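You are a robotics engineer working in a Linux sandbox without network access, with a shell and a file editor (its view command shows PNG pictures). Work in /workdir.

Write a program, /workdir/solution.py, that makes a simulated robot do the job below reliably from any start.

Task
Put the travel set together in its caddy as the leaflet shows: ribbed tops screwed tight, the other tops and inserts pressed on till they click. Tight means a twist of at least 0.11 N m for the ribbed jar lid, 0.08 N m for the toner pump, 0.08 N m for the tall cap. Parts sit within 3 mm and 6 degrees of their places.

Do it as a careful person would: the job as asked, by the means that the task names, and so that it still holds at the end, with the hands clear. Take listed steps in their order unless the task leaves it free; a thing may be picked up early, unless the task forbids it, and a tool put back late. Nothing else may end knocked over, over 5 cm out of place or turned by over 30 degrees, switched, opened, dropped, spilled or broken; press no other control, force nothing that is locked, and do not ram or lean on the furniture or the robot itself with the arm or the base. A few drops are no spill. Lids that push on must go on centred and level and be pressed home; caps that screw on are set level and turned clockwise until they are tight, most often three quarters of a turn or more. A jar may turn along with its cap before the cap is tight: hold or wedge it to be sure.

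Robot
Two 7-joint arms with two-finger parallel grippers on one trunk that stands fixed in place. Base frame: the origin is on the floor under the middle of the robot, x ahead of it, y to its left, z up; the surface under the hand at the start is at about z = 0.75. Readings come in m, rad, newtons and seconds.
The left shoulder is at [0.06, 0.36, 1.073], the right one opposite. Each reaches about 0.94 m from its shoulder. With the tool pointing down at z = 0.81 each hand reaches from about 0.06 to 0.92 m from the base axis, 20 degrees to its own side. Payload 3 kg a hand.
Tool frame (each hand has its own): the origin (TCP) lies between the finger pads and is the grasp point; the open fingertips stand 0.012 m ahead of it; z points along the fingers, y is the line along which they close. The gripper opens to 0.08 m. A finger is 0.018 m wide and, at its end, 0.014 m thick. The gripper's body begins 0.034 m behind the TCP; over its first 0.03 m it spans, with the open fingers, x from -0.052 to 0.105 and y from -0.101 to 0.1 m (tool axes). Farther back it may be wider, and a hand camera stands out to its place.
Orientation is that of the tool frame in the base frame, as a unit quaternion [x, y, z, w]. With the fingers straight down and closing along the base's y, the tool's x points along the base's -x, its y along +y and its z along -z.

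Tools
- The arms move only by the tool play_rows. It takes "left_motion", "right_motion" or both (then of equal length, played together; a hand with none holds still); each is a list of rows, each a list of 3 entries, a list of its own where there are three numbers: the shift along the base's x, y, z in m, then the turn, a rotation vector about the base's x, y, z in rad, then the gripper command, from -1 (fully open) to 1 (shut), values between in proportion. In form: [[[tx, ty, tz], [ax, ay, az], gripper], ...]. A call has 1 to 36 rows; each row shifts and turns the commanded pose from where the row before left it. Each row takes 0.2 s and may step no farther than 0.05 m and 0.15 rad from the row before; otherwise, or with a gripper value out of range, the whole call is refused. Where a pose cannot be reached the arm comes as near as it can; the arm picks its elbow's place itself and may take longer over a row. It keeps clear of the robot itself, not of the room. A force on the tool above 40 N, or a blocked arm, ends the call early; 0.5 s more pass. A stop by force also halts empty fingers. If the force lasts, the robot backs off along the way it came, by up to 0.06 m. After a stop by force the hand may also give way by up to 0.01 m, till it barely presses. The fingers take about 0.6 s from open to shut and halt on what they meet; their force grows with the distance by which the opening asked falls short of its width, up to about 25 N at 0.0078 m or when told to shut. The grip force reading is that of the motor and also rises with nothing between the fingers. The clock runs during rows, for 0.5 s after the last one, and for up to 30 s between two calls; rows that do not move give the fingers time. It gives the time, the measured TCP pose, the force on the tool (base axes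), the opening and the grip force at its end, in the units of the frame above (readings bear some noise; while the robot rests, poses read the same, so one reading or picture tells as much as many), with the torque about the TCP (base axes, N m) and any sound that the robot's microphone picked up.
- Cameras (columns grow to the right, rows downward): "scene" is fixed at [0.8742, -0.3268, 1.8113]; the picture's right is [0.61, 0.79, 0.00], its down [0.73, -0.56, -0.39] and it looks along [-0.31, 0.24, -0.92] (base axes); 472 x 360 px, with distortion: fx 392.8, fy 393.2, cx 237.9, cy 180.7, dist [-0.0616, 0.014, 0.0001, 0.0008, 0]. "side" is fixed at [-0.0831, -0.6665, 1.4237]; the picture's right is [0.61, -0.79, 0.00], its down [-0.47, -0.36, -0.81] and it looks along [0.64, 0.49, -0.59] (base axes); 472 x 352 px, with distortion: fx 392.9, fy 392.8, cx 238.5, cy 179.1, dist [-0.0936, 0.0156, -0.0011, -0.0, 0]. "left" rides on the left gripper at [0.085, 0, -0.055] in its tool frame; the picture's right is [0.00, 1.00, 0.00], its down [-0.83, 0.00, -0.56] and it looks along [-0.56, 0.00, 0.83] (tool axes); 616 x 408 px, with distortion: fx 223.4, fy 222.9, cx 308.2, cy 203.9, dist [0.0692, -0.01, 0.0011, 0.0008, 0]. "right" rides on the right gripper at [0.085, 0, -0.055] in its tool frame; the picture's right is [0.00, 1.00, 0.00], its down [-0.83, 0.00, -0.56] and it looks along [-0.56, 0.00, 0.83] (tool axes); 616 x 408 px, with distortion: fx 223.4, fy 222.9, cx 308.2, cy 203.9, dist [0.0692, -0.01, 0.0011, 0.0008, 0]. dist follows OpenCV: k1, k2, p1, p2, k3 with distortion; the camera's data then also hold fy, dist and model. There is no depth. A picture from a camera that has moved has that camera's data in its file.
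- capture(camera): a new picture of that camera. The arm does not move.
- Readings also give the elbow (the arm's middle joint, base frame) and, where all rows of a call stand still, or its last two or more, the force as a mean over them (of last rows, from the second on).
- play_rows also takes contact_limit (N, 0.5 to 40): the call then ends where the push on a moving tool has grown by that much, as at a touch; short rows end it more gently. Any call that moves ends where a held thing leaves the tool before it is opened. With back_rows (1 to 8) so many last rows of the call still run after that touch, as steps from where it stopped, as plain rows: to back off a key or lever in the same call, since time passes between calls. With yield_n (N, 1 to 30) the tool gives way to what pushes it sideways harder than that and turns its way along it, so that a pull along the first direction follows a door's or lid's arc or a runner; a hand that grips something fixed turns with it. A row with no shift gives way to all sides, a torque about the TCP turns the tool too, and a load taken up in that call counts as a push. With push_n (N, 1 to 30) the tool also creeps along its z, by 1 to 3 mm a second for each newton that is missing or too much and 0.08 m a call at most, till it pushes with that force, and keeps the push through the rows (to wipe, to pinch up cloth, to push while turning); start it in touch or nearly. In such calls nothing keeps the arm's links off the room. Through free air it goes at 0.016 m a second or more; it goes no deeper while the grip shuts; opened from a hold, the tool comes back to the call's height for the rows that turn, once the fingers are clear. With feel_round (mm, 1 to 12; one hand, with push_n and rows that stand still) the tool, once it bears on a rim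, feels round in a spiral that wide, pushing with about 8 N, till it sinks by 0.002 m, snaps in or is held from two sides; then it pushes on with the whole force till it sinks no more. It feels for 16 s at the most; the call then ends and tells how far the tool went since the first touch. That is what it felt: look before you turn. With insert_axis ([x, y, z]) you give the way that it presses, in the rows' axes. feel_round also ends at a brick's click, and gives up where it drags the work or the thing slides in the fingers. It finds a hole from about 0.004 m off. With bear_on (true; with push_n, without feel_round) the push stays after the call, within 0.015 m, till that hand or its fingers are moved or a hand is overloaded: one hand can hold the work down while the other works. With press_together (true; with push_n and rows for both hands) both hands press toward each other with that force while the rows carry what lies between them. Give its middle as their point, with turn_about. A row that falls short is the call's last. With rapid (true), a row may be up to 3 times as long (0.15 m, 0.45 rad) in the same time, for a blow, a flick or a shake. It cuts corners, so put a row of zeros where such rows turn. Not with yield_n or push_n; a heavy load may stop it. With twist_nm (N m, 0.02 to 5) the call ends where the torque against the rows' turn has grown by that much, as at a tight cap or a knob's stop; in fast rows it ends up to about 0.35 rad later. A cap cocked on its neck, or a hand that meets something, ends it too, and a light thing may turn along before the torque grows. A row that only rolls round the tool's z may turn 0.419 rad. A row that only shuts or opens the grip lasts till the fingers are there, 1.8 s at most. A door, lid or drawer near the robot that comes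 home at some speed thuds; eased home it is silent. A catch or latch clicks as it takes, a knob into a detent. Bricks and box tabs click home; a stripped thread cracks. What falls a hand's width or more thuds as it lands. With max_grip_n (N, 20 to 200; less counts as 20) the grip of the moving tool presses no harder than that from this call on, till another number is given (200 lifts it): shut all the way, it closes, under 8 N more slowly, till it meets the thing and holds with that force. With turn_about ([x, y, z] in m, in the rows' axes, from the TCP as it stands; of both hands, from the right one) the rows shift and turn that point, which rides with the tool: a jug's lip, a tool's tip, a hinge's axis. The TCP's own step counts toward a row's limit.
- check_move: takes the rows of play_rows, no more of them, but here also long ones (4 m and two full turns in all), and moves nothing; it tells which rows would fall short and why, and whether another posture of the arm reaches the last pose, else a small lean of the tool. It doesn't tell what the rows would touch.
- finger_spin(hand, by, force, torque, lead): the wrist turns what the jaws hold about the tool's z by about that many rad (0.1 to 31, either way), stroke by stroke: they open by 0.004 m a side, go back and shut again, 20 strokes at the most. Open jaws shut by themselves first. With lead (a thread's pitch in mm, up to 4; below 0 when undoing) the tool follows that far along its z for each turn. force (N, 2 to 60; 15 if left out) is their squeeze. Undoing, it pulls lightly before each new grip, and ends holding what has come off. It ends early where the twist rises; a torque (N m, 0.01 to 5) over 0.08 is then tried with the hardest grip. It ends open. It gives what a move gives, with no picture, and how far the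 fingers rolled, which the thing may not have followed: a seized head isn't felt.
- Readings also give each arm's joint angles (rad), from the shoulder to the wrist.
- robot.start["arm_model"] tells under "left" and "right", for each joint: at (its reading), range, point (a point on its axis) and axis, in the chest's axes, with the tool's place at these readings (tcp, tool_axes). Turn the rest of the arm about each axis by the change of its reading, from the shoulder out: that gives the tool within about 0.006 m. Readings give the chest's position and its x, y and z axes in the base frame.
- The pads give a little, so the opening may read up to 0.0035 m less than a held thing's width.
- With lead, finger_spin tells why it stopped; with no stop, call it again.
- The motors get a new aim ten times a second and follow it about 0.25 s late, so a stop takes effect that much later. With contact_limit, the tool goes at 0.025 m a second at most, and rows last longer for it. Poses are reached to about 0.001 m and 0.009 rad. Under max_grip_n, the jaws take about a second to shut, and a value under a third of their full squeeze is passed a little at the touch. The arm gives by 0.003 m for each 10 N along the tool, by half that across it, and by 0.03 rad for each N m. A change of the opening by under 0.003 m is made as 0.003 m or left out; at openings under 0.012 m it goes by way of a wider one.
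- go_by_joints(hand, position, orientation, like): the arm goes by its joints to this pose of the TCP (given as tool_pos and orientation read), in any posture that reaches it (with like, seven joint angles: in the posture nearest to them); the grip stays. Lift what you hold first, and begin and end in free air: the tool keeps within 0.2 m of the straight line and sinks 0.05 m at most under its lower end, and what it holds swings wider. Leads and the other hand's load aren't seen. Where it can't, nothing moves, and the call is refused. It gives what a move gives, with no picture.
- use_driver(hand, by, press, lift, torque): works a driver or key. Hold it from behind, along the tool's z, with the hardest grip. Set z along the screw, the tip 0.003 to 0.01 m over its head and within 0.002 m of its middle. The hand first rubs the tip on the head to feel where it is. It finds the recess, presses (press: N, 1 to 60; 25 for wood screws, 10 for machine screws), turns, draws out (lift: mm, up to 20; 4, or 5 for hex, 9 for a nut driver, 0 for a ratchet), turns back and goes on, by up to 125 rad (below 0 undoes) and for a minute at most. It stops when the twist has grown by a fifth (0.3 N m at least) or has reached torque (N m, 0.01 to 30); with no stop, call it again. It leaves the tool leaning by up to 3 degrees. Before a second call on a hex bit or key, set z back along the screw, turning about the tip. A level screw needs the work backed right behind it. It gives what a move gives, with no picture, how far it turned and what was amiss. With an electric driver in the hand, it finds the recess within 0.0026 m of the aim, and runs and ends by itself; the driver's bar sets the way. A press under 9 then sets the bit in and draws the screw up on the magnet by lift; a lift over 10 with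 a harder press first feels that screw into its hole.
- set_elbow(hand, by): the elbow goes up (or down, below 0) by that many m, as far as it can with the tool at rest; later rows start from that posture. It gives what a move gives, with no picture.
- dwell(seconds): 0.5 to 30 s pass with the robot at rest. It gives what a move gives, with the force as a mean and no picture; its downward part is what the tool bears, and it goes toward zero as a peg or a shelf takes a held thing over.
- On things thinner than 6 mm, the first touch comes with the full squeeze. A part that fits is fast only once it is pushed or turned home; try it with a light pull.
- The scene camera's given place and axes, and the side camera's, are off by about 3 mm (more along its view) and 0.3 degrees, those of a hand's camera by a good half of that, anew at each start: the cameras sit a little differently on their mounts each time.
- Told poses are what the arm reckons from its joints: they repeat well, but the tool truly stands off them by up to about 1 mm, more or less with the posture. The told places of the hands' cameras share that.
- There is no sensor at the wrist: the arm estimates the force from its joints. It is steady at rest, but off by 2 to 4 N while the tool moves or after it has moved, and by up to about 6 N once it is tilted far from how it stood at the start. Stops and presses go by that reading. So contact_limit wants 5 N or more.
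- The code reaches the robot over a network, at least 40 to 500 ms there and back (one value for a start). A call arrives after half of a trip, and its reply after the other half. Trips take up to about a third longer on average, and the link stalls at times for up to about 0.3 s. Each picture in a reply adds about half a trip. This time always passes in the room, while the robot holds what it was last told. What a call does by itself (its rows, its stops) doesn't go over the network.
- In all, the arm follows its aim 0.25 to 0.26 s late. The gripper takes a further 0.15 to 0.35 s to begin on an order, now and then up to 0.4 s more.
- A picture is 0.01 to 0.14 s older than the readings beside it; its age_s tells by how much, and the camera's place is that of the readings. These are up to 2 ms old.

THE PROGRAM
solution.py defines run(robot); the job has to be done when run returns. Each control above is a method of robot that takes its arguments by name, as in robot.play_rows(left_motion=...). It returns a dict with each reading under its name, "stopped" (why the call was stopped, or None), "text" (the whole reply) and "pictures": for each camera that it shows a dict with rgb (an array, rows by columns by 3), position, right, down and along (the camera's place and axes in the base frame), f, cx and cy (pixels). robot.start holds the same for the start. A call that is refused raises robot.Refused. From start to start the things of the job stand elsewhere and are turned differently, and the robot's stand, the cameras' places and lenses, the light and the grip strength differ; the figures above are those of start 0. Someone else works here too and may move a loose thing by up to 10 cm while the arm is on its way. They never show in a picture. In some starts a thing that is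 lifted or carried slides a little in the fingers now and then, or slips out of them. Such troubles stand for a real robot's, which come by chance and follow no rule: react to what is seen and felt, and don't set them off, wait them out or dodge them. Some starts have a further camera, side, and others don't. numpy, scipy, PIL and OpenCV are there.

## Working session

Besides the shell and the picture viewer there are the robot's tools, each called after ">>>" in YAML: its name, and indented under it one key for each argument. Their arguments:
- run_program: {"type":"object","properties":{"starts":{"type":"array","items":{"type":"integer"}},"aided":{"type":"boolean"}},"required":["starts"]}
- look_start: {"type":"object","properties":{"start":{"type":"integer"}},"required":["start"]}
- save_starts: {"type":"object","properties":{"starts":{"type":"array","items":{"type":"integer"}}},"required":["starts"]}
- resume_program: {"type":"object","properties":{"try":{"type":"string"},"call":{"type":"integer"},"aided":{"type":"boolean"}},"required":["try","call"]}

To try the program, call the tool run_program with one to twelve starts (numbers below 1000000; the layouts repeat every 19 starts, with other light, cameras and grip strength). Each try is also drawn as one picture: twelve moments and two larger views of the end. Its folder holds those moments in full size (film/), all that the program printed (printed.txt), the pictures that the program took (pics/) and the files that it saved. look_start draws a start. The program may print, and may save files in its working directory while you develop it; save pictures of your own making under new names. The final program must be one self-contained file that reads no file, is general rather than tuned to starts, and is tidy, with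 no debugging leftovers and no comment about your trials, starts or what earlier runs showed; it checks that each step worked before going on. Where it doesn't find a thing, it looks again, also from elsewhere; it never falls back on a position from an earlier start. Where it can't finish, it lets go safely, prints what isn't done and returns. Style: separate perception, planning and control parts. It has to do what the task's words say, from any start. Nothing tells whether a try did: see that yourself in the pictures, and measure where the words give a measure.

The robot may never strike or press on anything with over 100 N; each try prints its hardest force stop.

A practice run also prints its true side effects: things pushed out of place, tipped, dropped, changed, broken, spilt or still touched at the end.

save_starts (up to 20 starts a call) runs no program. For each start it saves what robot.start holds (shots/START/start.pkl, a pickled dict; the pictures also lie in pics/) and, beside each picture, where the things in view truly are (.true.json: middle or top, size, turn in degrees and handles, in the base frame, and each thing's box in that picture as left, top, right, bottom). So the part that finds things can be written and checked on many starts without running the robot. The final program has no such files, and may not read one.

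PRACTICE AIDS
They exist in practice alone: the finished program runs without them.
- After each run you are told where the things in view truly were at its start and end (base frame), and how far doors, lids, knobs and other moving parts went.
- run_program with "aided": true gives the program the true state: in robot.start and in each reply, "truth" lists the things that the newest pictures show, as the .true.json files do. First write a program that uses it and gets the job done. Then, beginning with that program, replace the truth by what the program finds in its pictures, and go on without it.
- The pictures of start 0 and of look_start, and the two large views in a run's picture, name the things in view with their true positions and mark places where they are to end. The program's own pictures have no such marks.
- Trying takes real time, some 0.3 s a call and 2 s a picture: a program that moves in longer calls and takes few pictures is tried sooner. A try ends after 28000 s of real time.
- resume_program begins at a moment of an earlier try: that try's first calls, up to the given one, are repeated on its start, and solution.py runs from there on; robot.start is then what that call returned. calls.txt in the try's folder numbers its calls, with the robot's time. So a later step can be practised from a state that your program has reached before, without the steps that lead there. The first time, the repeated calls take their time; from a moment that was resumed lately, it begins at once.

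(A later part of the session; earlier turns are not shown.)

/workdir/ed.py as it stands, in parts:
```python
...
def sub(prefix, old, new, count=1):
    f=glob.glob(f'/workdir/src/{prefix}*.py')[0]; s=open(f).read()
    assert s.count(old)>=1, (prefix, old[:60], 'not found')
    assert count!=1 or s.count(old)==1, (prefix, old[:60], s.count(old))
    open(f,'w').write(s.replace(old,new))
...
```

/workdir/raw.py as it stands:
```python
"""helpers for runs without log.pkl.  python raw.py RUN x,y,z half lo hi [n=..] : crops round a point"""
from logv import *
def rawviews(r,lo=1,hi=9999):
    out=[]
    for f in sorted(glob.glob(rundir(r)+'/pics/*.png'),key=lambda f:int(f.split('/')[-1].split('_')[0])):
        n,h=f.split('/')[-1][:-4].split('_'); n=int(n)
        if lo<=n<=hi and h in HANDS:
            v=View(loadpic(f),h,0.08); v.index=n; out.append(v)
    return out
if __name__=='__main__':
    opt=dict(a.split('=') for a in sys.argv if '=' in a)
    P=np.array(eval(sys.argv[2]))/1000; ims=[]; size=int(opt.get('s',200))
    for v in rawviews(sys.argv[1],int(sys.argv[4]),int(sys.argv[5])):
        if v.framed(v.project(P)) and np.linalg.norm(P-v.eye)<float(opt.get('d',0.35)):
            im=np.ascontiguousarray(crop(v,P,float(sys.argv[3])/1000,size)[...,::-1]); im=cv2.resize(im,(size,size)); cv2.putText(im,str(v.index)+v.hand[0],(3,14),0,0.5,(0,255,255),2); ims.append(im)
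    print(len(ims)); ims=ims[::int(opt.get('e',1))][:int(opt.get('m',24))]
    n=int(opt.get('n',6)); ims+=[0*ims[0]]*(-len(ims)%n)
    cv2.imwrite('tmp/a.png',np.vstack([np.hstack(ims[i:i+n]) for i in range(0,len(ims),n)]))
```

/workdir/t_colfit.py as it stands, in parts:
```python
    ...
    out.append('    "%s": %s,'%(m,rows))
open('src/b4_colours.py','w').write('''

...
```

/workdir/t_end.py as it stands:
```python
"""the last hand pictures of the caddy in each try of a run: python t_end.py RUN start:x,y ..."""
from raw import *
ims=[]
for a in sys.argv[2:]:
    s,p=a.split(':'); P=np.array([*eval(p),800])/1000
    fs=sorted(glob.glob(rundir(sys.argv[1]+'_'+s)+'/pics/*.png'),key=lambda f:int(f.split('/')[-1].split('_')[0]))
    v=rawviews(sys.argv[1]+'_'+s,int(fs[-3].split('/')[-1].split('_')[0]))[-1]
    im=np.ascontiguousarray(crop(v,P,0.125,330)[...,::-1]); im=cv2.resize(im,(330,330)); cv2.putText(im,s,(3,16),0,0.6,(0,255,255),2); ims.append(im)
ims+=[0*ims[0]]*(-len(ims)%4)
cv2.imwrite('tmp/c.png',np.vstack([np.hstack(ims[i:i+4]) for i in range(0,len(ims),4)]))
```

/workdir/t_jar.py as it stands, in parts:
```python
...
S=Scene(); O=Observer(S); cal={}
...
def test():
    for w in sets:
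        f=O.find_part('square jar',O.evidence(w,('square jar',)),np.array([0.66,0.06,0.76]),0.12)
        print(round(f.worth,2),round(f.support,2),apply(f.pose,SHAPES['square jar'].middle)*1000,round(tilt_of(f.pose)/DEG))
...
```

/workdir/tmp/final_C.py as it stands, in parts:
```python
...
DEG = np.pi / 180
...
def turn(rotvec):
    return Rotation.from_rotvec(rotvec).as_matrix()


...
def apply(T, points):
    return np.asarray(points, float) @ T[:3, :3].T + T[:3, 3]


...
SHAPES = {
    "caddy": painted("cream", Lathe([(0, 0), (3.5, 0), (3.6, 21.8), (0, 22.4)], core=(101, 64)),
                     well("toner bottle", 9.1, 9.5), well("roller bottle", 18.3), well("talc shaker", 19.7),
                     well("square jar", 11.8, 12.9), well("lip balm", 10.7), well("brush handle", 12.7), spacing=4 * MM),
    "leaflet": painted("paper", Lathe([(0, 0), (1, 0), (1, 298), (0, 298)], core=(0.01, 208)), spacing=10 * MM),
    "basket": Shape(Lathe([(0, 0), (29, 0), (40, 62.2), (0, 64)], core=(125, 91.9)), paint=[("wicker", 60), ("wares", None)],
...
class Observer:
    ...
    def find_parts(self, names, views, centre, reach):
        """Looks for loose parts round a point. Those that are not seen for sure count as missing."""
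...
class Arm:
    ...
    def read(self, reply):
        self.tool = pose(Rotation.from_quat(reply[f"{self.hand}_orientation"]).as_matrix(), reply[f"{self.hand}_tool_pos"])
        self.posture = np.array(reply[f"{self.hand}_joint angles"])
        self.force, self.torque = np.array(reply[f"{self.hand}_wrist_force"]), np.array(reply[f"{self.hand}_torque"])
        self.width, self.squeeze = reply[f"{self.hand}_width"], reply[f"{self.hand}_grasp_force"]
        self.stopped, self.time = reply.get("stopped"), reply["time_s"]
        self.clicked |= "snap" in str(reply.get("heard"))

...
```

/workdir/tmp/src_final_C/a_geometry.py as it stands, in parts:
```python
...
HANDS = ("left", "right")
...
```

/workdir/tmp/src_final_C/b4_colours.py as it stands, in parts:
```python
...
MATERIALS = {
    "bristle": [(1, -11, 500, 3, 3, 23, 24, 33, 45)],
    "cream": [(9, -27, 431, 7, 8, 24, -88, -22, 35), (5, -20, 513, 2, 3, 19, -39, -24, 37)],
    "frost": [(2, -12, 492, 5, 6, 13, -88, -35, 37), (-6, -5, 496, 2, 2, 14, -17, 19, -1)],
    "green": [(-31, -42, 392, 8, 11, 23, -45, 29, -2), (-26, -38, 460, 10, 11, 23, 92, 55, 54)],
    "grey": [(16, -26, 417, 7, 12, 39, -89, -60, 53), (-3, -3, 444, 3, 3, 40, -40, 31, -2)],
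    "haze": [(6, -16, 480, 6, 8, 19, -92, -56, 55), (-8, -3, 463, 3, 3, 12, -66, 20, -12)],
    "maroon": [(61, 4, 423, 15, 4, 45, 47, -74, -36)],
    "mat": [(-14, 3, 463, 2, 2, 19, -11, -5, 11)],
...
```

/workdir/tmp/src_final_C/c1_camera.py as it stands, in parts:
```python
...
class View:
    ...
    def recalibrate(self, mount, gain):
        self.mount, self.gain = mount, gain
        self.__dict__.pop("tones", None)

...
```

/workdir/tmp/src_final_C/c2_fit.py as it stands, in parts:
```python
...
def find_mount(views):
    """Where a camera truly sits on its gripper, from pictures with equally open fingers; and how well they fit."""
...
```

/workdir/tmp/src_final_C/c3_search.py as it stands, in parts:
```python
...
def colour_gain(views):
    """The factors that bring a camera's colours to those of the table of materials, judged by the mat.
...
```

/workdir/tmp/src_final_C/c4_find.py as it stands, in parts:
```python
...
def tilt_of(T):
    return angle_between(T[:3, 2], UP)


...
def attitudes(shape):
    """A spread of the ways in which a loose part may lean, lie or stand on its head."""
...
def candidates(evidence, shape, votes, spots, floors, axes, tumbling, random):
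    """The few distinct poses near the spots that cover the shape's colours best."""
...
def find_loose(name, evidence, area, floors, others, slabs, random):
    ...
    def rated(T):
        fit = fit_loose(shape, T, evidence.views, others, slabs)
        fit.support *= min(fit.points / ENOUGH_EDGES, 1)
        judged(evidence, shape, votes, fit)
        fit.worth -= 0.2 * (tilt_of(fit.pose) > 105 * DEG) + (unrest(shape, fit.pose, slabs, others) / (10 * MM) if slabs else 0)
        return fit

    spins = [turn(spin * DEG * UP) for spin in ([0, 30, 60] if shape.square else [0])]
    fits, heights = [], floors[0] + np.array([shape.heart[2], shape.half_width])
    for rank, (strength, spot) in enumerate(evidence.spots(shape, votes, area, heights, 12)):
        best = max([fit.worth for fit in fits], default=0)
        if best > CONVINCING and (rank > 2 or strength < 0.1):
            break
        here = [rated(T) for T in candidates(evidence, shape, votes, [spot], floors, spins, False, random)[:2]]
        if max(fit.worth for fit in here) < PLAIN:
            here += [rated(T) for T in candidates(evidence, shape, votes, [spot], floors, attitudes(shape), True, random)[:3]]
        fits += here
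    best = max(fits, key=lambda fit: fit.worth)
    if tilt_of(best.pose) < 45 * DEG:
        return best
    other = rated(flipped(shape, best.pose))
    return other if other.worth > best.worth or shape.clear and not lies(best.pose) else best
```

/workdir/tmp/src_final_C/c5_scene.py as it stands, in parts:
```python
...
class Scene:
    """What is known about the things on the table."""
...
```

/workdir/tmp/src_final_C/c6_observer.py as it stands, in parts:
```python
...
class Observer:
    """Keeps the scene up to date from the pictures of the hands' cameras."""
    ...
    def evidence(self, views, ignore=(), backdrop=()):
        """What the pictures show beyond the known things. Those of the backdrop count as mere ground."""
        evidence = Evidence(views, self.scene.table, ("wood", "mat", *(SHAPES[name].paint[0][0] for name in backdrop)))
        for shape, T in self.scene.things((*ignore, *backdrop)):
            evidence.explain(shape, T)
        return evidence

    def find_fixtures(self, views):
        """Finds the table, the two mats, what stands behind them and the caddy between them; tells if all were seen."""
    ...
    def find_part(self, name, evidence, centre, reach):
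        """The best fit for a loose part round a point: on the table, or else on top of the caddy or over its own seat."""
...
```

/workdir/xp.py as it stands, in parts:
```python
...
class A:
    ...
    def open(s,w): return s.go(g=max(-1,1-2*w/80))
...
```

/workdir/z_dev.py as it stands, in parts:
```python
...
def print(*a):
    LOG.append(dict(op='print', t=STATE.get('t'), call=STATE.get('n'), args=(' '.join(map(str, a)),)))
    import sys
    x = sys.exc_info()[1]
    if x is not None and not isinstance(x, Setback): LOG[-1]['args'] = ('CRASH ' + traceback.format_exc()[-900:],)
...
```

View /workdir/tmp/a.png

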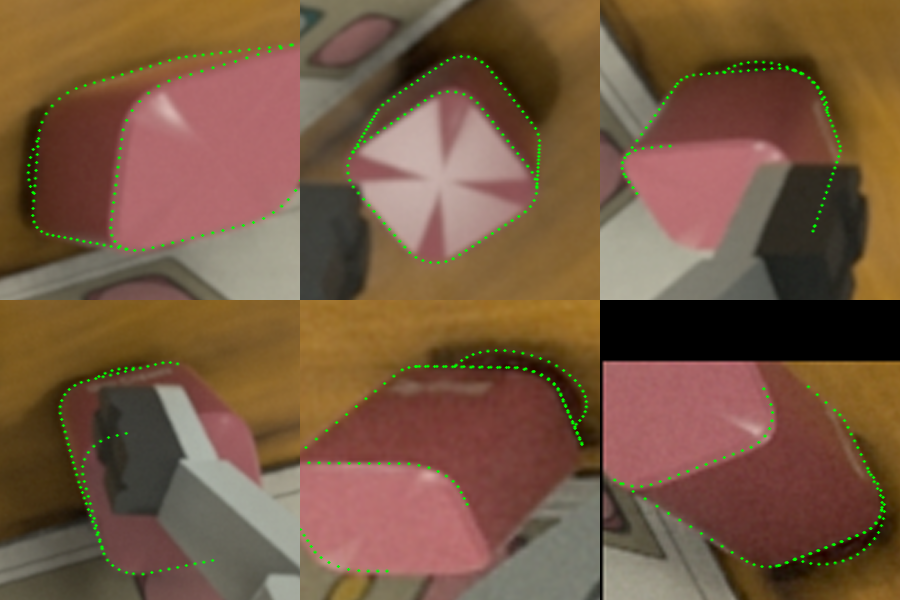

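```bash
cd /workdir && cat > /tmp/edit.py <<'E'
def sub(p,a,b):
    p='/workdir/src/'+p; s=open(p).read(); assert s.count(a)==1,(p,a); open(p,'w').write(s.replace(a,b))
sub('c4_find.py','''attitudes(shape), True, random)[:3]]
''','''attitudes(shape), True, random)[:3]]
            if shape.square and shape.height < 3 * shape.half_width:
                on_its_head = [spin @ turn([0, np.pi, 0]) for spin in spins]
                here += [rated(T) for T in candidates(evidence, shape, votes, [spot], floors, on_its_head, False, random)[:3]]
''')
sub('b4_colours.py','''[(61, 4, 423, 15, 4, 45, 47, -74, -36)]''','''[(61, 4, 423, 15, 4, 45, 47, -74, -36), (57, 4, 487, 6, 3, 16, 0, 0, 0)]''')
E
python /tmp/edit.py; sed -i '/^sh=SHAPES/,$d' t_jar.py; cat >> t_jar.py <<'E'
test()
w=[x for x in vs if x.hand=='left']
O.find_parts(['square jar','jar lid','cream refill'],w,S.poses['left mat'][:3,3],0.25)
for n in ['square jar','jar lid','cream refill']: print(n,apply(S.poses[n],SHAPES[n].middle)*1000,tilt_of(S.poses[n])/DEG)
E
timeout 60 python t_jar.py; cat src/*.py > tmp/final_D.py; awk 'length>130' tmp/final_D.py | wc -l; cp tmp/final_D.py solution.py; python -c "import solution"; diff tmp/final_C.py solution.py | grep '^>'
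```

```text
[ 59.65   4.04 484.78] [14.94  3.35 17.06]
1.35 0.75 [687.28  70.56 770.48] 180
0.48 0.22 [721.02  87.54 784.13] 55
0.83 0.29 [703.    67.48 781.5 ] 37
square jar [620.59 190.72 776.14] 12.97975643961371
jar lid [416.19 172.63 767.7 ] 0.008432120706933707
cream refill [547.95 171.77 779.79] 0.01130155734434081
0
>     "maroon": [(61, 4, 423, 15, 4, 45, 47, -74, -36), (57, 4, 487, 6, 3, 16, 0, 0, 0)],
>             if shape.square and shape.height < 3 * shape.half_width:
>                 on_its_head = [spin @ turn([0, np.pi, 0]) for spin in spins]
>                 here += [rated(T) for T in candidates(evidence, shape, votes, [spot], floors, on_its_head, False, random)[:3]]
>     the cap, and slipping fingers sink much faster than the thread would take them. The readings of height and twist
>     scatter, so a stall or a rise counts only once the cap has been turned about as far as its thread goes."""
>     def note(self, angle, height, torque, wedged, far_enough):
>             slipping, strained = wedged and sinks[:2].sum() > 1.2 * MM, wedged and torques[:2].min() > 0.4
>             self.tight = slipping or far_enough and (stalled or strained)
>         turned, least, feel = 0.0, run, ThreadFeel()
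>                 feel.note(done, arm.tool[2, 3], arm.torque[2], square, turned > least)
>         if self.scene.on_socket(name) and self.scene.poses[name][2, 3] > self.scene.seat(name)[2, 3] + 1.2 * MM:
```

```bash
cd /workdir && cat > t_jar2.py <<'E'
from raw import *
new=list(MATERIALS['maroon'])
for r in sys.argv[1:]:
    vs=rawviews(r,1,36); S=Scene(); O=Observer(S)
    for h in HANDS:
        w=[x for x in vs if x.hand==h]; c=find_mount(w)[0],colour_gain(w)
        for x in w: x.recalibrate(*c)
    O.find_fixtures(vs); w=[x for x in vs if x.hand=='left']; out=[]
    for m in (new[:1],new):
        MATERIALS['maroon']=m
        f=O.find_part('square jar',O.evidence(w,('square jar',)),S.poses['left mat'][:3,3],0.25)
        out.append('%.2f %s t%.0f'%(f.worth,(apply(f.pose,SHAPES['square jar'].middle)*1000).round(),tilt_of(f.pose)/DEG))
    print(r,out,flush=True)
E
(timeout 50 python t_jar2.py 46_226 46_224 46_225 46_227 46_228 & timeout 50 python t_jar2.py 46_229 46_231 46_232 46_233 46_234; wait)
```

```text
46_229 ['2.05 [482. 140. 776.] t0', '1.99 [482. 140. 776.] t0']
46_226 ['1.82 [621. 191. 776.] t14', '1.94 [621. 191. 776.] t13']
46_231 ['2.13 [483.  94. 776.] t0', '2.08 [483.  94. 776.] t0']
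46_224 ['1.79 [539. 156. 777.] t0', '1.76 [539. 156. 777.] t0']
```

>>> run_program:
  starts: [235,236,237,238,239,240]
  aided: false

```text
start 235: the program ran to its end; ended at 1059 s after 513 calls; force stops 0; side effects: none; picture: runs/048_start235/film.png
truly, at the start (base frame, m): travel caddy middle [0.562, -0.118, 0.762], turned -134.0 degrees; square jar middle [0.451, 0.206, 0.776], turned 111.0 degrees; cream refill middle [0.443, 0.138, 0.779], turned -91.0 degrees; toner bottle middle [0.615, 0.064, 0.798], turned -91.0 degrees; lip balm middle [0.539, 0.188, 0.781], turned -157.0 degrees; roller bottle middle [0.646, 0.155, 0.788], turned 8.0 degrees; roller ball middle [0.589, -0.317, 0.766], turned 60.0 degrees; talc shaker middle [0.657, -0.348, 0.789], turned 73.0 degrees; brush handle middle [0.6, -0.371, 0.783], turned 104.0 degrees; ribbed jar lid middle [0.513, 0.061, 0.767], turned 121.0 degrees; toner pump middle [0.65, 0.325, 0.763], turned 85.0 degrees; pump button middle [0.564, 0.226, 0.763], turned 123.0 degrees; narrow cover middle [0.418, 0.304, 0.766], turned -66.0 degrees; balm cap middle [0.506, 0.281, 0.767], turned 59.0 degrees; ball holder middle [0.559, 0.134, 0.766], turned 168.0 degrees; tall cap middle [0.523, -0.375, 0.774], turned 39.0 degrees
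truly, at the end (base frame, m): travel caddy middle [0.562, -0.118, 0.762], turned -134.0 degrees; square jar middle [0.585, -0.045, 0.776], turned 46.0 degrees; cream refill middle [0.585, -0.046, 0.783], turned -118.0 degrees; toner bottle middle [0.635, -0.093, 0.798], turned -134.0 degrees; lip balm middle [0.539, -0.095, 0.781], turned -164.0 degrees; roller bottle middle [0.587, -0.142, 0.788], turned -158.0 degrees; roller ball middle [0.587, -0.141, 0.833], turned -15.0 degrees; talc shaker middle [0.54, -0.191, 0.789], turned 65.0 degrees; brush handle middle [0.492, -0.144, 0.783], turned 154.0 degrees; ribbed jar lid middle [0.585, -0.045, 0.8], turned 52.0 degrees; toner pump middle [0.635, -0.093, 0.815], turned 128.0 degrees; pump button middle [0.635, -0.093, 0.857], turned 146.0 degrees; narrow cover middle [0.635, -0.093, 0.857], turned -109.0 degrees; balm cap middle [0.539, -0.095, 0.8], turned -31.0 degrees; ball holder middle [0.587, -0.142, 0.823], turned -7.0 degrees; tall cap middle [0.587, -0.142, 0.831], turned -119.0 degrees
The travel set is complete.

start 236: the program ran to its end; ended at 1080 s after 564 calls; force stops 0; side effects: none; picture: runs/048_start236/film.png
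truly, at the start (base frame, m): travel caddy middle [0.548, -0.129, 0.762], turned -91.0 degrees; square jar middle [0.487, 0.053, 0.776], turned 111.0 degrees; cream refill middle [0.398, 0.17, 0.779], turned -158.0 degrees; toner bottle middle [0.567, 0.085, 0.798], turned -88.0 degrees; lip balm middle [0.548, 0.194, 0.781], turned 152.0 degrees; roller bottle middle [0.466, 0.167, 0.788], turned 113.0 degrees; roller ball middle [0.473, -0.304, 0.766], turned -14.0 degrees; talc shaker middle [0.459, -0.455, 0.789], turned 121.0 degrees; brush handle middle [0.517, -0.272, 0.783], turned 107.0 degrees; ribbed jar lid middle [0.4, 0.079, 0.767], turned -88.0 degrees; toner pump middle [0.569, 0.328, 0.763], turned 71.0 degrees; pump button middle [0.407, 0.224, 0.763], turned -143.0 degrees; narrow cover middle [0.424, 0.329, 0.763], turned 2.0 degrees; balm cap middle [0.512, 0.272, 0.767], turned 44.0 degrees; ball holder middle [0.565, 0.014, 0.76], turned -6.0 degrees; tall cap middle [0.535, -0.353, 0.774], turned 82.0 degrees
truly, at the end (base frame, m): travel caddy middle [0.547, -0.128, 0.762], turned -92.0 degrees; square jar middle [0.515, -0.059, 0.776], turned 178.0 degrees; cream refill middle [0.514, -0.059, 0.783], turned -148.0 degrees; toner bottle middle [0.583, -0.06, 0.798], turned -92.0 degrees; lip balm middle [0.513, -0.126, 0.781], turned 125.0 degrees; roller bottle middle [0.58, -0.129, 0.788], turned -64.0 degrees; roller ball middle [0.58, -0.128, 0.833], turned -145.0 degrees; talc shaker middle [0.579, -0.196, 0.789], turned 136.0 degrees; brush handle middle [0.511, -0.194, 0.783], turned 114.0 degrees; ribbed jar lid middle [0.515, -0.059, 0.8], turned -177.0 degrees; toner pump middle [0.583, -0.06, 0.815], turned 158.0 degrees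; pump button middle [0.583, -0.06, 0.857], turned -165.0 degrees; narrow cover middle [0.583, -0.06, 0.857], turned -177.0 degrees; balm cap middle [0.513, -0.126, 0.8], turned 94.0 degrees; ball holder middle [0.58, -0.129, 0.823], turned -147.0 degrees; tall cap middle [0.58, -0.129, 0.831], turned -74.0 degrees
Setback: the cream refill slipped out of the fingers.
Setback: the jar lid slipped out of the fingers.
The travel set is complete.

start 237: the program ran to its end; ended at 1274 s after 578 calls; force stops 0; side effects: none; picture: runs/048_start237/film.png
truly, at the start (base frame, m): travel caddy middle [0.553, -0.082, 0.762], turned -100.0 degrees; square jar middle [0.565, 0.183, 0.776], turned 176.0 degrees; cream refill middle [0.544, 0.097, 0.779], turned 144.0 degrees; toner bottle middle [0.641, 0.284, 0.798], turned -77.0 degrees; lip balm middle [0.528, 0.266, 0.781], turned -116.0 degrees; roller bottle middle [0.704, 0.247, 0.768], turned -87.0 degrees; roller ball middle [0.509, -0.23, 0.766], turned 162.0 degrees; talc shaker middle [0.53, -0.287, 0.789], turned -141.0 degrees; brush handle middle [0.607, -0.397, 0.783], turned -87.0 degrees; ribbed jar lid middle [0.435, 0.088, 0.766], turned 96.0 degrees; toner pump middle [0.59, 0.338, 0.769], turned -95.0 degrees; pump button middle [0.577, 0.265, 0.763], turned -3.0 degrees; narrow cover middle [0.414, 0.322, 0.766], turned 166.0 degrees; balm cap middle [0.492, 0.335, 0.767], turned -50.0 degrees; ball holder middle [0.455, 0.256, 0.766], turned -73.0 degrees; tall cap middle [0.436, -0.277, 0.774], turned -63.0 degrees
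truly, at the end (base frame, m): travel caddy middle [0.554, -0.084, 0.762], turned -101.0 degrees; square jar middle [0.533, -0.011, 0.776], turned 170.0 degrees; cream refill middle [0.533, -0.01, 0.783], turned 130.0 degrees; toner bottle middle [0.6, -0.023, 0.798], turned -101.0 degrees; lip balm middle [0.521, -0.078, 0.781], turned -127.0 degrees; roller bottle middle [0.588, -0.09, 0.788], turned 80.0 degrees; roller ball middle [0.588, -0.091, 0.833], turned 52.0 degrees; talc shaker middle [0.575, -0.157, 0.789], turned -137.0 degrees; brush handle middle [0.508, -0.144, 0.783], turned -43.0 degrees; ribbed jar lid middle [0.533, -0.011, 0.8], turned -13.0 degrees; toner pump middle [0.6, -0.023, 0.815], turned -14.0 degrees; pump button middle [0.6, -0.023, 0.857], turned -11.0 degrees; narrow cover middle [0.6, -0.023, 0.857], turned -166.0 degrees; balm cap middle [0.521, -0.078, 0.8], turned -102.0 degrees; ball holder middle [0.588, -0.09, 0.823], turned 116.0 degrees; tall cap middle [0.588, -0.09, 0.831], turned 114.0 degrees
Setback: the balm cap has been moved.
Setback: the narrow cover slipped out of the fingers.
The travel set is complete.

start 238: the program ran to its end; ended at 993 s after 526 calls; force stops 0; side effects: none; picture: runs/048_start238/film.png
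truly, at the start (base frame, m): travel caddy middle [0.55, -0.071, 0.762], turned -89.0 degrees; square jar middle [0.5, 0.123, 0.776], turned -90.0 degrees; cream refill middle [0.427, 0.213, 0.779], turned -135.0 degrees; toner bottle middle [0.594, 0.086, 0.798], turned 96.0 degrees; lip balm middle [0.529, 0.061, 0.775], turned 39.0 degrees; roller bottle middle [0.58, 0.181, 0.788], turned 33.0 degrees; roller ball middle [0.499, -0.316, 0.766], turned 137.0 degrees; talc shaker middle [0.555, -0.223, 0.789], turned 96.0 degrees; brush handle middle [0.57, -0.404, 0.783], turned -124.0 degrees; ribbed jar lid middle [0.404, 0.115, 0.767], turned -96.0 degrees; toner pump middle [0.616, 0.242, 0.763], turned -174.0 degrees; pump button middle [0.434, 0.275, 0.763], turned 158.0 degrees; narrow cover middle [0.533, 0.311, 0.768], turned 177.0 degrees; balm cap middle [0.414, 0.311, 0.767], turned -86.0 degrees; ball holder middle [0.521, 0.225, 0.766], turned -134.0 degrees; tall cap middle [0.394, -0.201, 0.768], turned -63.0 degrees
truly, at the end (base frame, m): travel caddy middle [0.551, -0.073, 0.762], turned -90.0 degrees; square jar middle [0.517, -0.004, 0.776], turned 180.0 degrees; cream refill middle [0.518, -0.005, 0.783], turned 173.0 degrees; toner bottle middle [0.586, -0.005, 0.798], turned 89.0 degrees; lip balm middle [0.518, -0.072, 0.781], turned 24.0 degrees; roller bottle middle [0.586, -0.072, 0.788], turned 21.0 degrees; roller ball middle [0.586, -0.072, 0.833], turned -135.0 degrees; talc shaker middle [0.585, -0.141, 0.789], turned 92.0 degrees; brush handle middle [0.518, -0.14, 0.783], turned -74.0 degrees; ribbed jar lid middle [0.517, -0.004, 0.8], turned 162.0 degrees; toner pump middle [0.586, -0.005, 0.815], turned -7.0 degrees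; pump button middle [0.586, -0.005, 0.857], turned 139.0 degrees; narrow cover middle [0.586, -0.005, 0.857], turned 152.0 degrees; balm cap middle [0.518, -0.072, 0.8], turned -78.0 degrees; ball holder middle [0.586, -0.072, 0.823], turned -147.0 degrees; tall cap middle [0.586, -0.072, 0.831], turned -90.0 degrees
In place, but not sure to be fast: sifter.

start 239: the program ran to its end; ended at 1080 s after 533 calls; force stops 0; side effects: none; picture: runs/048_start239/film.png
truly, at the start (base frame, m): travel caddy middle [0.582, -0.078, 0.762], turned -90.0 degrees; square jar middle [0.535, 0.075, 0.776], turned -62.0 degrees; cream refill middle [0.634, 0.096, 0.779], turned 66.0 degrees; toner bottle middle [0.483, 0.245, 0.798], turned 11.0 degrees; lip balm middle [0.562, 0.161, 0.781], turned 164.0 degrees; roller bottle middle [0.657, 0.185, 0.788], turned -125.0 degrees; roller ball middle [0.625, -0.344, 0.766], turned -118.0 degrees; talc shaker middle [0.645, -0.275, 0.789], turned -117.0 degrees; brush handle middle [0.572, -0.199, 0.775], turned -44.0 degrees; ribbed jar lid middle [0.465, 0.123, 0.767], turned -90.0 degrees; toner pump middle [0.641, 0.343, 0.769], turned 79.0 degrees; pump button middle [0.585, 0.196, 0.763], turned 178.0 degrees; narrow cover middle [0.562, 0.313, 0.768], turned 128.0 degrees; balm cap middle [0.508, 0.371, 0.76], turned -176.0 degrees; ball holder middle [0.566, 0.254, 0.766], turned 170.0 degrees; tall cap middle [0.446, -0.329, 0.774], turned -87.0 degrees
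truly, at the end (base frame, m): travel caddy middle [0.582, -0.079, 0.762], turned -91.0 degrees; square jar middle [0.549, -0.01, 0.776], turned -88.0 degrees; cream refill middle [0.549, -0.01, 0.783], turned 52.0 degrees; toner bottle middle [0.618, -0.011, 0.798], turned -2.0 degrees; lip balm middle [0.548, -0.078, 0.781], turned 108.0 degrees; roller bottle middle [0.616, -0.079, 0.788], turned 7.0 degrees; roller ball middle [0.616, -0.079, 0.833], turned 98.0 degrees; talc shaker middle [0.614, -0.147, 0.789], turned -107.0 degrees; brush handle middle [0.547, -0.145, 0.783], turned -99.0 degrees; ribbed jar lid middle [0.549, -0.01, 0.8], turned 171.0 degrees; toner pump middle [0.618, -0.011, 0.815], turned -160.0 degrees; pump button middle [0.618, -0.011, 0.857], turned -174.0 degrees; narrow cover middle [0.618, -0.011, 0.857], turned 121.0 degrees; balm cap middle [0.548, -0.078, 0.8], turned -31.0 degrees; ball holder middle [0.616, -0.079, 0.823], turned -57.0 degrees; tall cap middle [0.616, -0.079, 0.831], turned 74.0 degrees
Setback: the wide cover is not quite where it seemed to be.
The travel set is complete.

start 240: the program ran to its end; ended at 1080 s after 566 calls; force stops 0; side effects: none; picture: runs/048_start240/film.png
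truly, at the start (base frame, m): travel caddy middle [0.63, 0.067, 0.762], turned 169.0 degrees; square jar middle [0.621, 0.205, 0.776], turned -70.0 degrees; cream refill middle [0.548, 0.315, 0.779], turned -154.0 degrees; toner bottle middle [0.712, 0.193, 0.798], turned -22.0 degrees; lip balm middle [0.664, 0.377, 0.781], turned -146.0 degrees; roller bottle middle [0.741, 0.318, 0.778], turned 60.0 degrees; roller ball middle [0.63, -0.308, 0.766], turned 160.0 degrees; talc shaker middle [0.49, -0.302, 0.789], turned 162.0 degrees; brush handle middle [0.635, -0.216, 0.783], turned -162.0 degrees; ribbed jar lid middle [0.494, 0.211, 0.767], turned -148.0 degrees; toner pump middle [0.716, 0.412, 0.763], turned -150.0 degrees; pump button middle [0.623, 0.265, 0.763], turned -153.0 degrees; narrow cover middle [0.491, 0.433, 0.768], turned -51.0 degrees; balm cap middle [0.658, 0.448, 0.767], turned -142.0 degrees; ball holder middle [0.635, 0.318, 0.766], turned -63.0 degrees; tall cap middle [0.566, -0.1, 0.768], turned -1.0 degrees
truly, at the end (base frame, m): travel caddy middle [0.632, 0.067, 0.762], turned 168.0 degrees; square jar middle [0.705, 0.087, 0.776], turned -11.0 degrees; cream refill middle [0.705, 0.087, 0.783], turned -140.0 degrees; toner bottle middle [0.692, 0.019, 0.798], turned -10.0 degrees; lip balm middle [0.638, 0.101, 0.781], turned 168.0 degrees; roller bottle middle [0.625, 0.034, 0.788], turned 137.0 degrees; roller ball middle [0.625, 0.035, 0.833], turned 75.0 degrees; talc shaker middle [0.558, 0.047, 0.789], turned -167.0 degrees; brush handle middle [0.572, 0.114, 0.783], turned -109.0 degrees; ribbed jar lid middle [0.705, 0.087, 0.8], turned 146.0 degrees; toner pump middle [0.692, 0.019, 0.815], turned 12.0 degrees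; pump button middle [0.692, 0.019, 0.857], turned 163.0 degrees; narrow cover middle [0.692, 0.019, 0.857], turned -156.0 degrees; balm cap middle [0.638, 0.101, 0.8], turned 122.0 degrees; ball holder middle [0.625, 0.034, 0.823], turned 149.0 degrees; tall cap middle [0.625, 0.034, 0.831], turned 155.0 degrees
Setback: the wide cover is not quite where it seemed to be.
The travel set is complete.
```

```bash
cd /workdir; for d in runs/048_*; do echo $d $(stat -c %y $d/pics/$(ls -tr $d/pics | head -1) | cut -c12-19) $(stat -c %y $d/pics/$(ls -t $d/pics | head -1) | cut -c12-19); done; uptime; timeout 40 python t_end.py 46 231:492,-117 232:627,-24 233:605,-185 234:491,-12; cp tmp/c.png tmp/c1.png; timeout 40 python t_end.py 48 235:562,-118 236:547,-128 237:554,-84 238:551,-73 239:582,-79 240:632,67; timeout 40 python raw.py 48_238 585,-141,825 30 250 470 d=0.2 m=12 s=220; python -c "
import cv2,numpy as np
cv2.imwrite('tmp/d.png',np.vstack([cv2.imread('tmp/c1.png'),cv2.imread('tmp/c.png'),cv2.imread('tmp/a.png')]))"
```

```text
runs/048_start235 00:00:00 00:00:00
runs/048_start236 00:00:00 00:00:00
runs/048_start237 00:00:00 00:00:00
runs/048_start238 00:00:00 00:00:00
runs/048_start239 00:00:00 00:00:00
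runs/048_start240 00:00:00 00:00:00
 00:32:30 up 22:58,  0 users,  load average: 0.01, 0.11, 0.31
18
```

View /workdir/tmp/d.png

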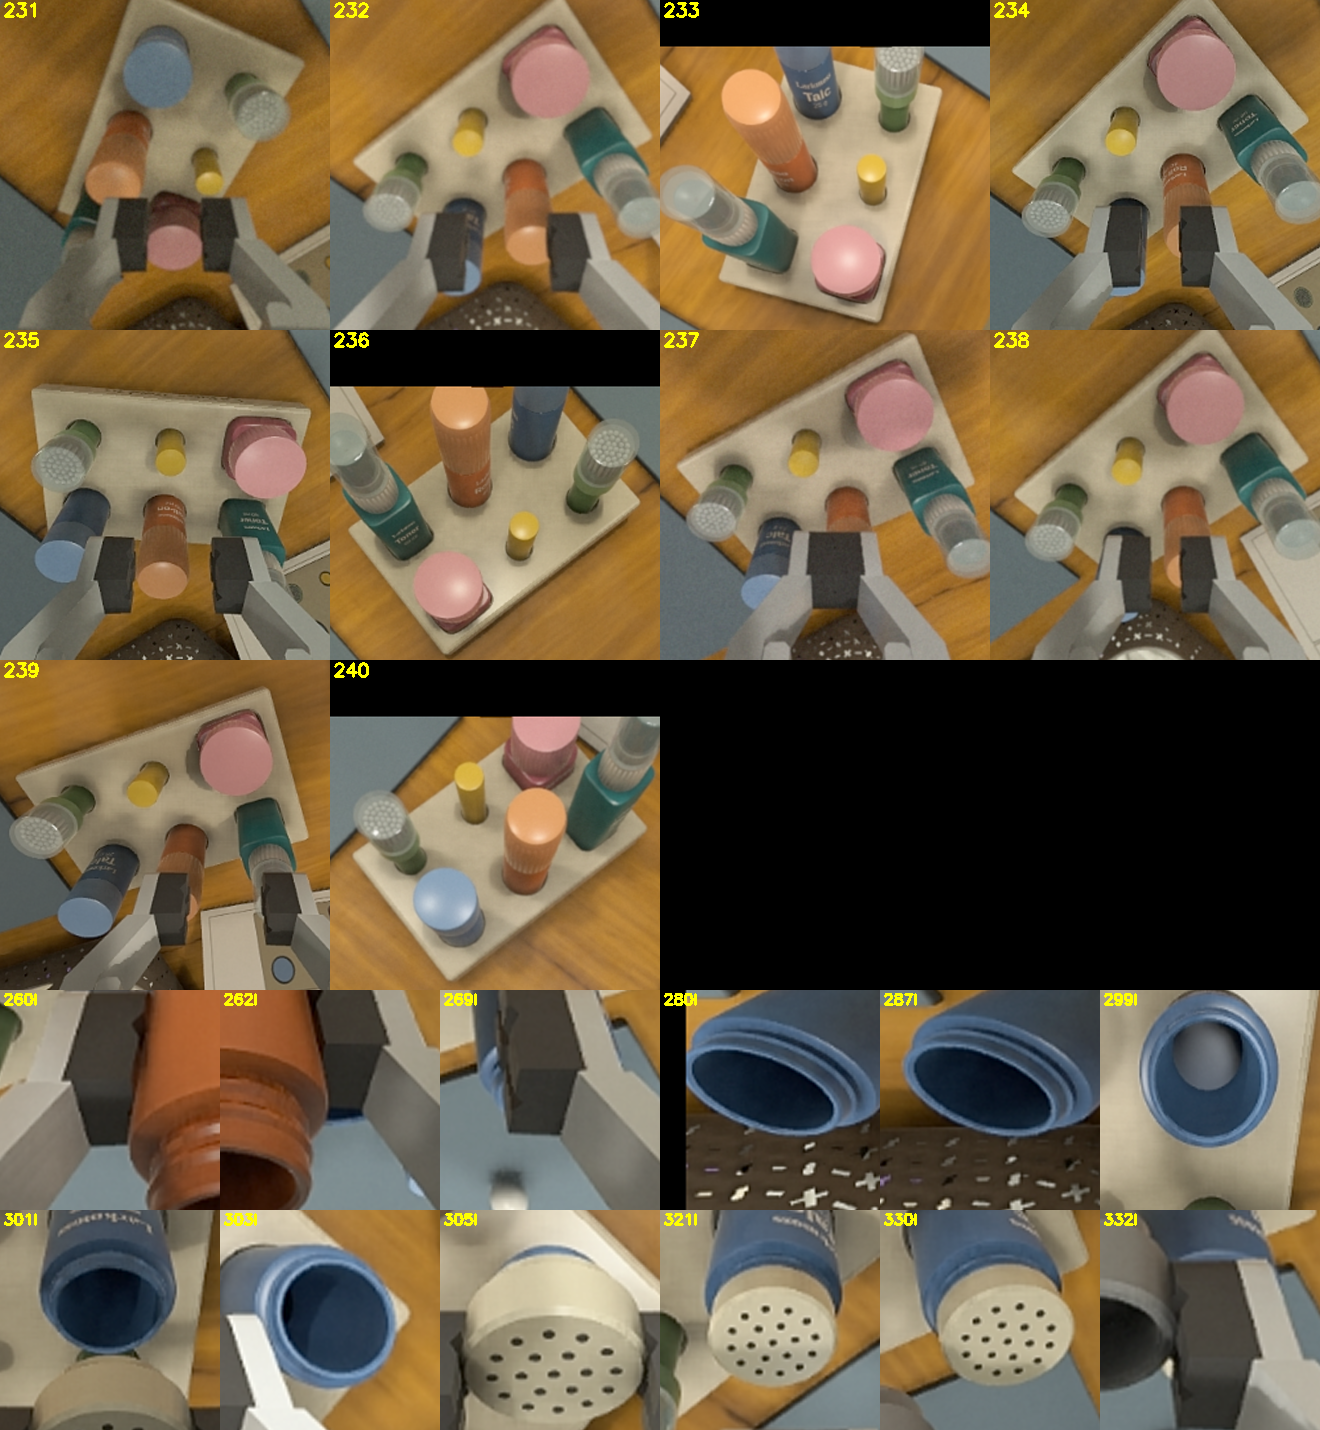

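```bash
cd /workdir && cmp solution.py runs/048_start240/solution.py && echo "identical to the tested build"; grep -n -E "open\(|pickle|truth|development" solution.py | head
```

```text
identical to the tested build
```

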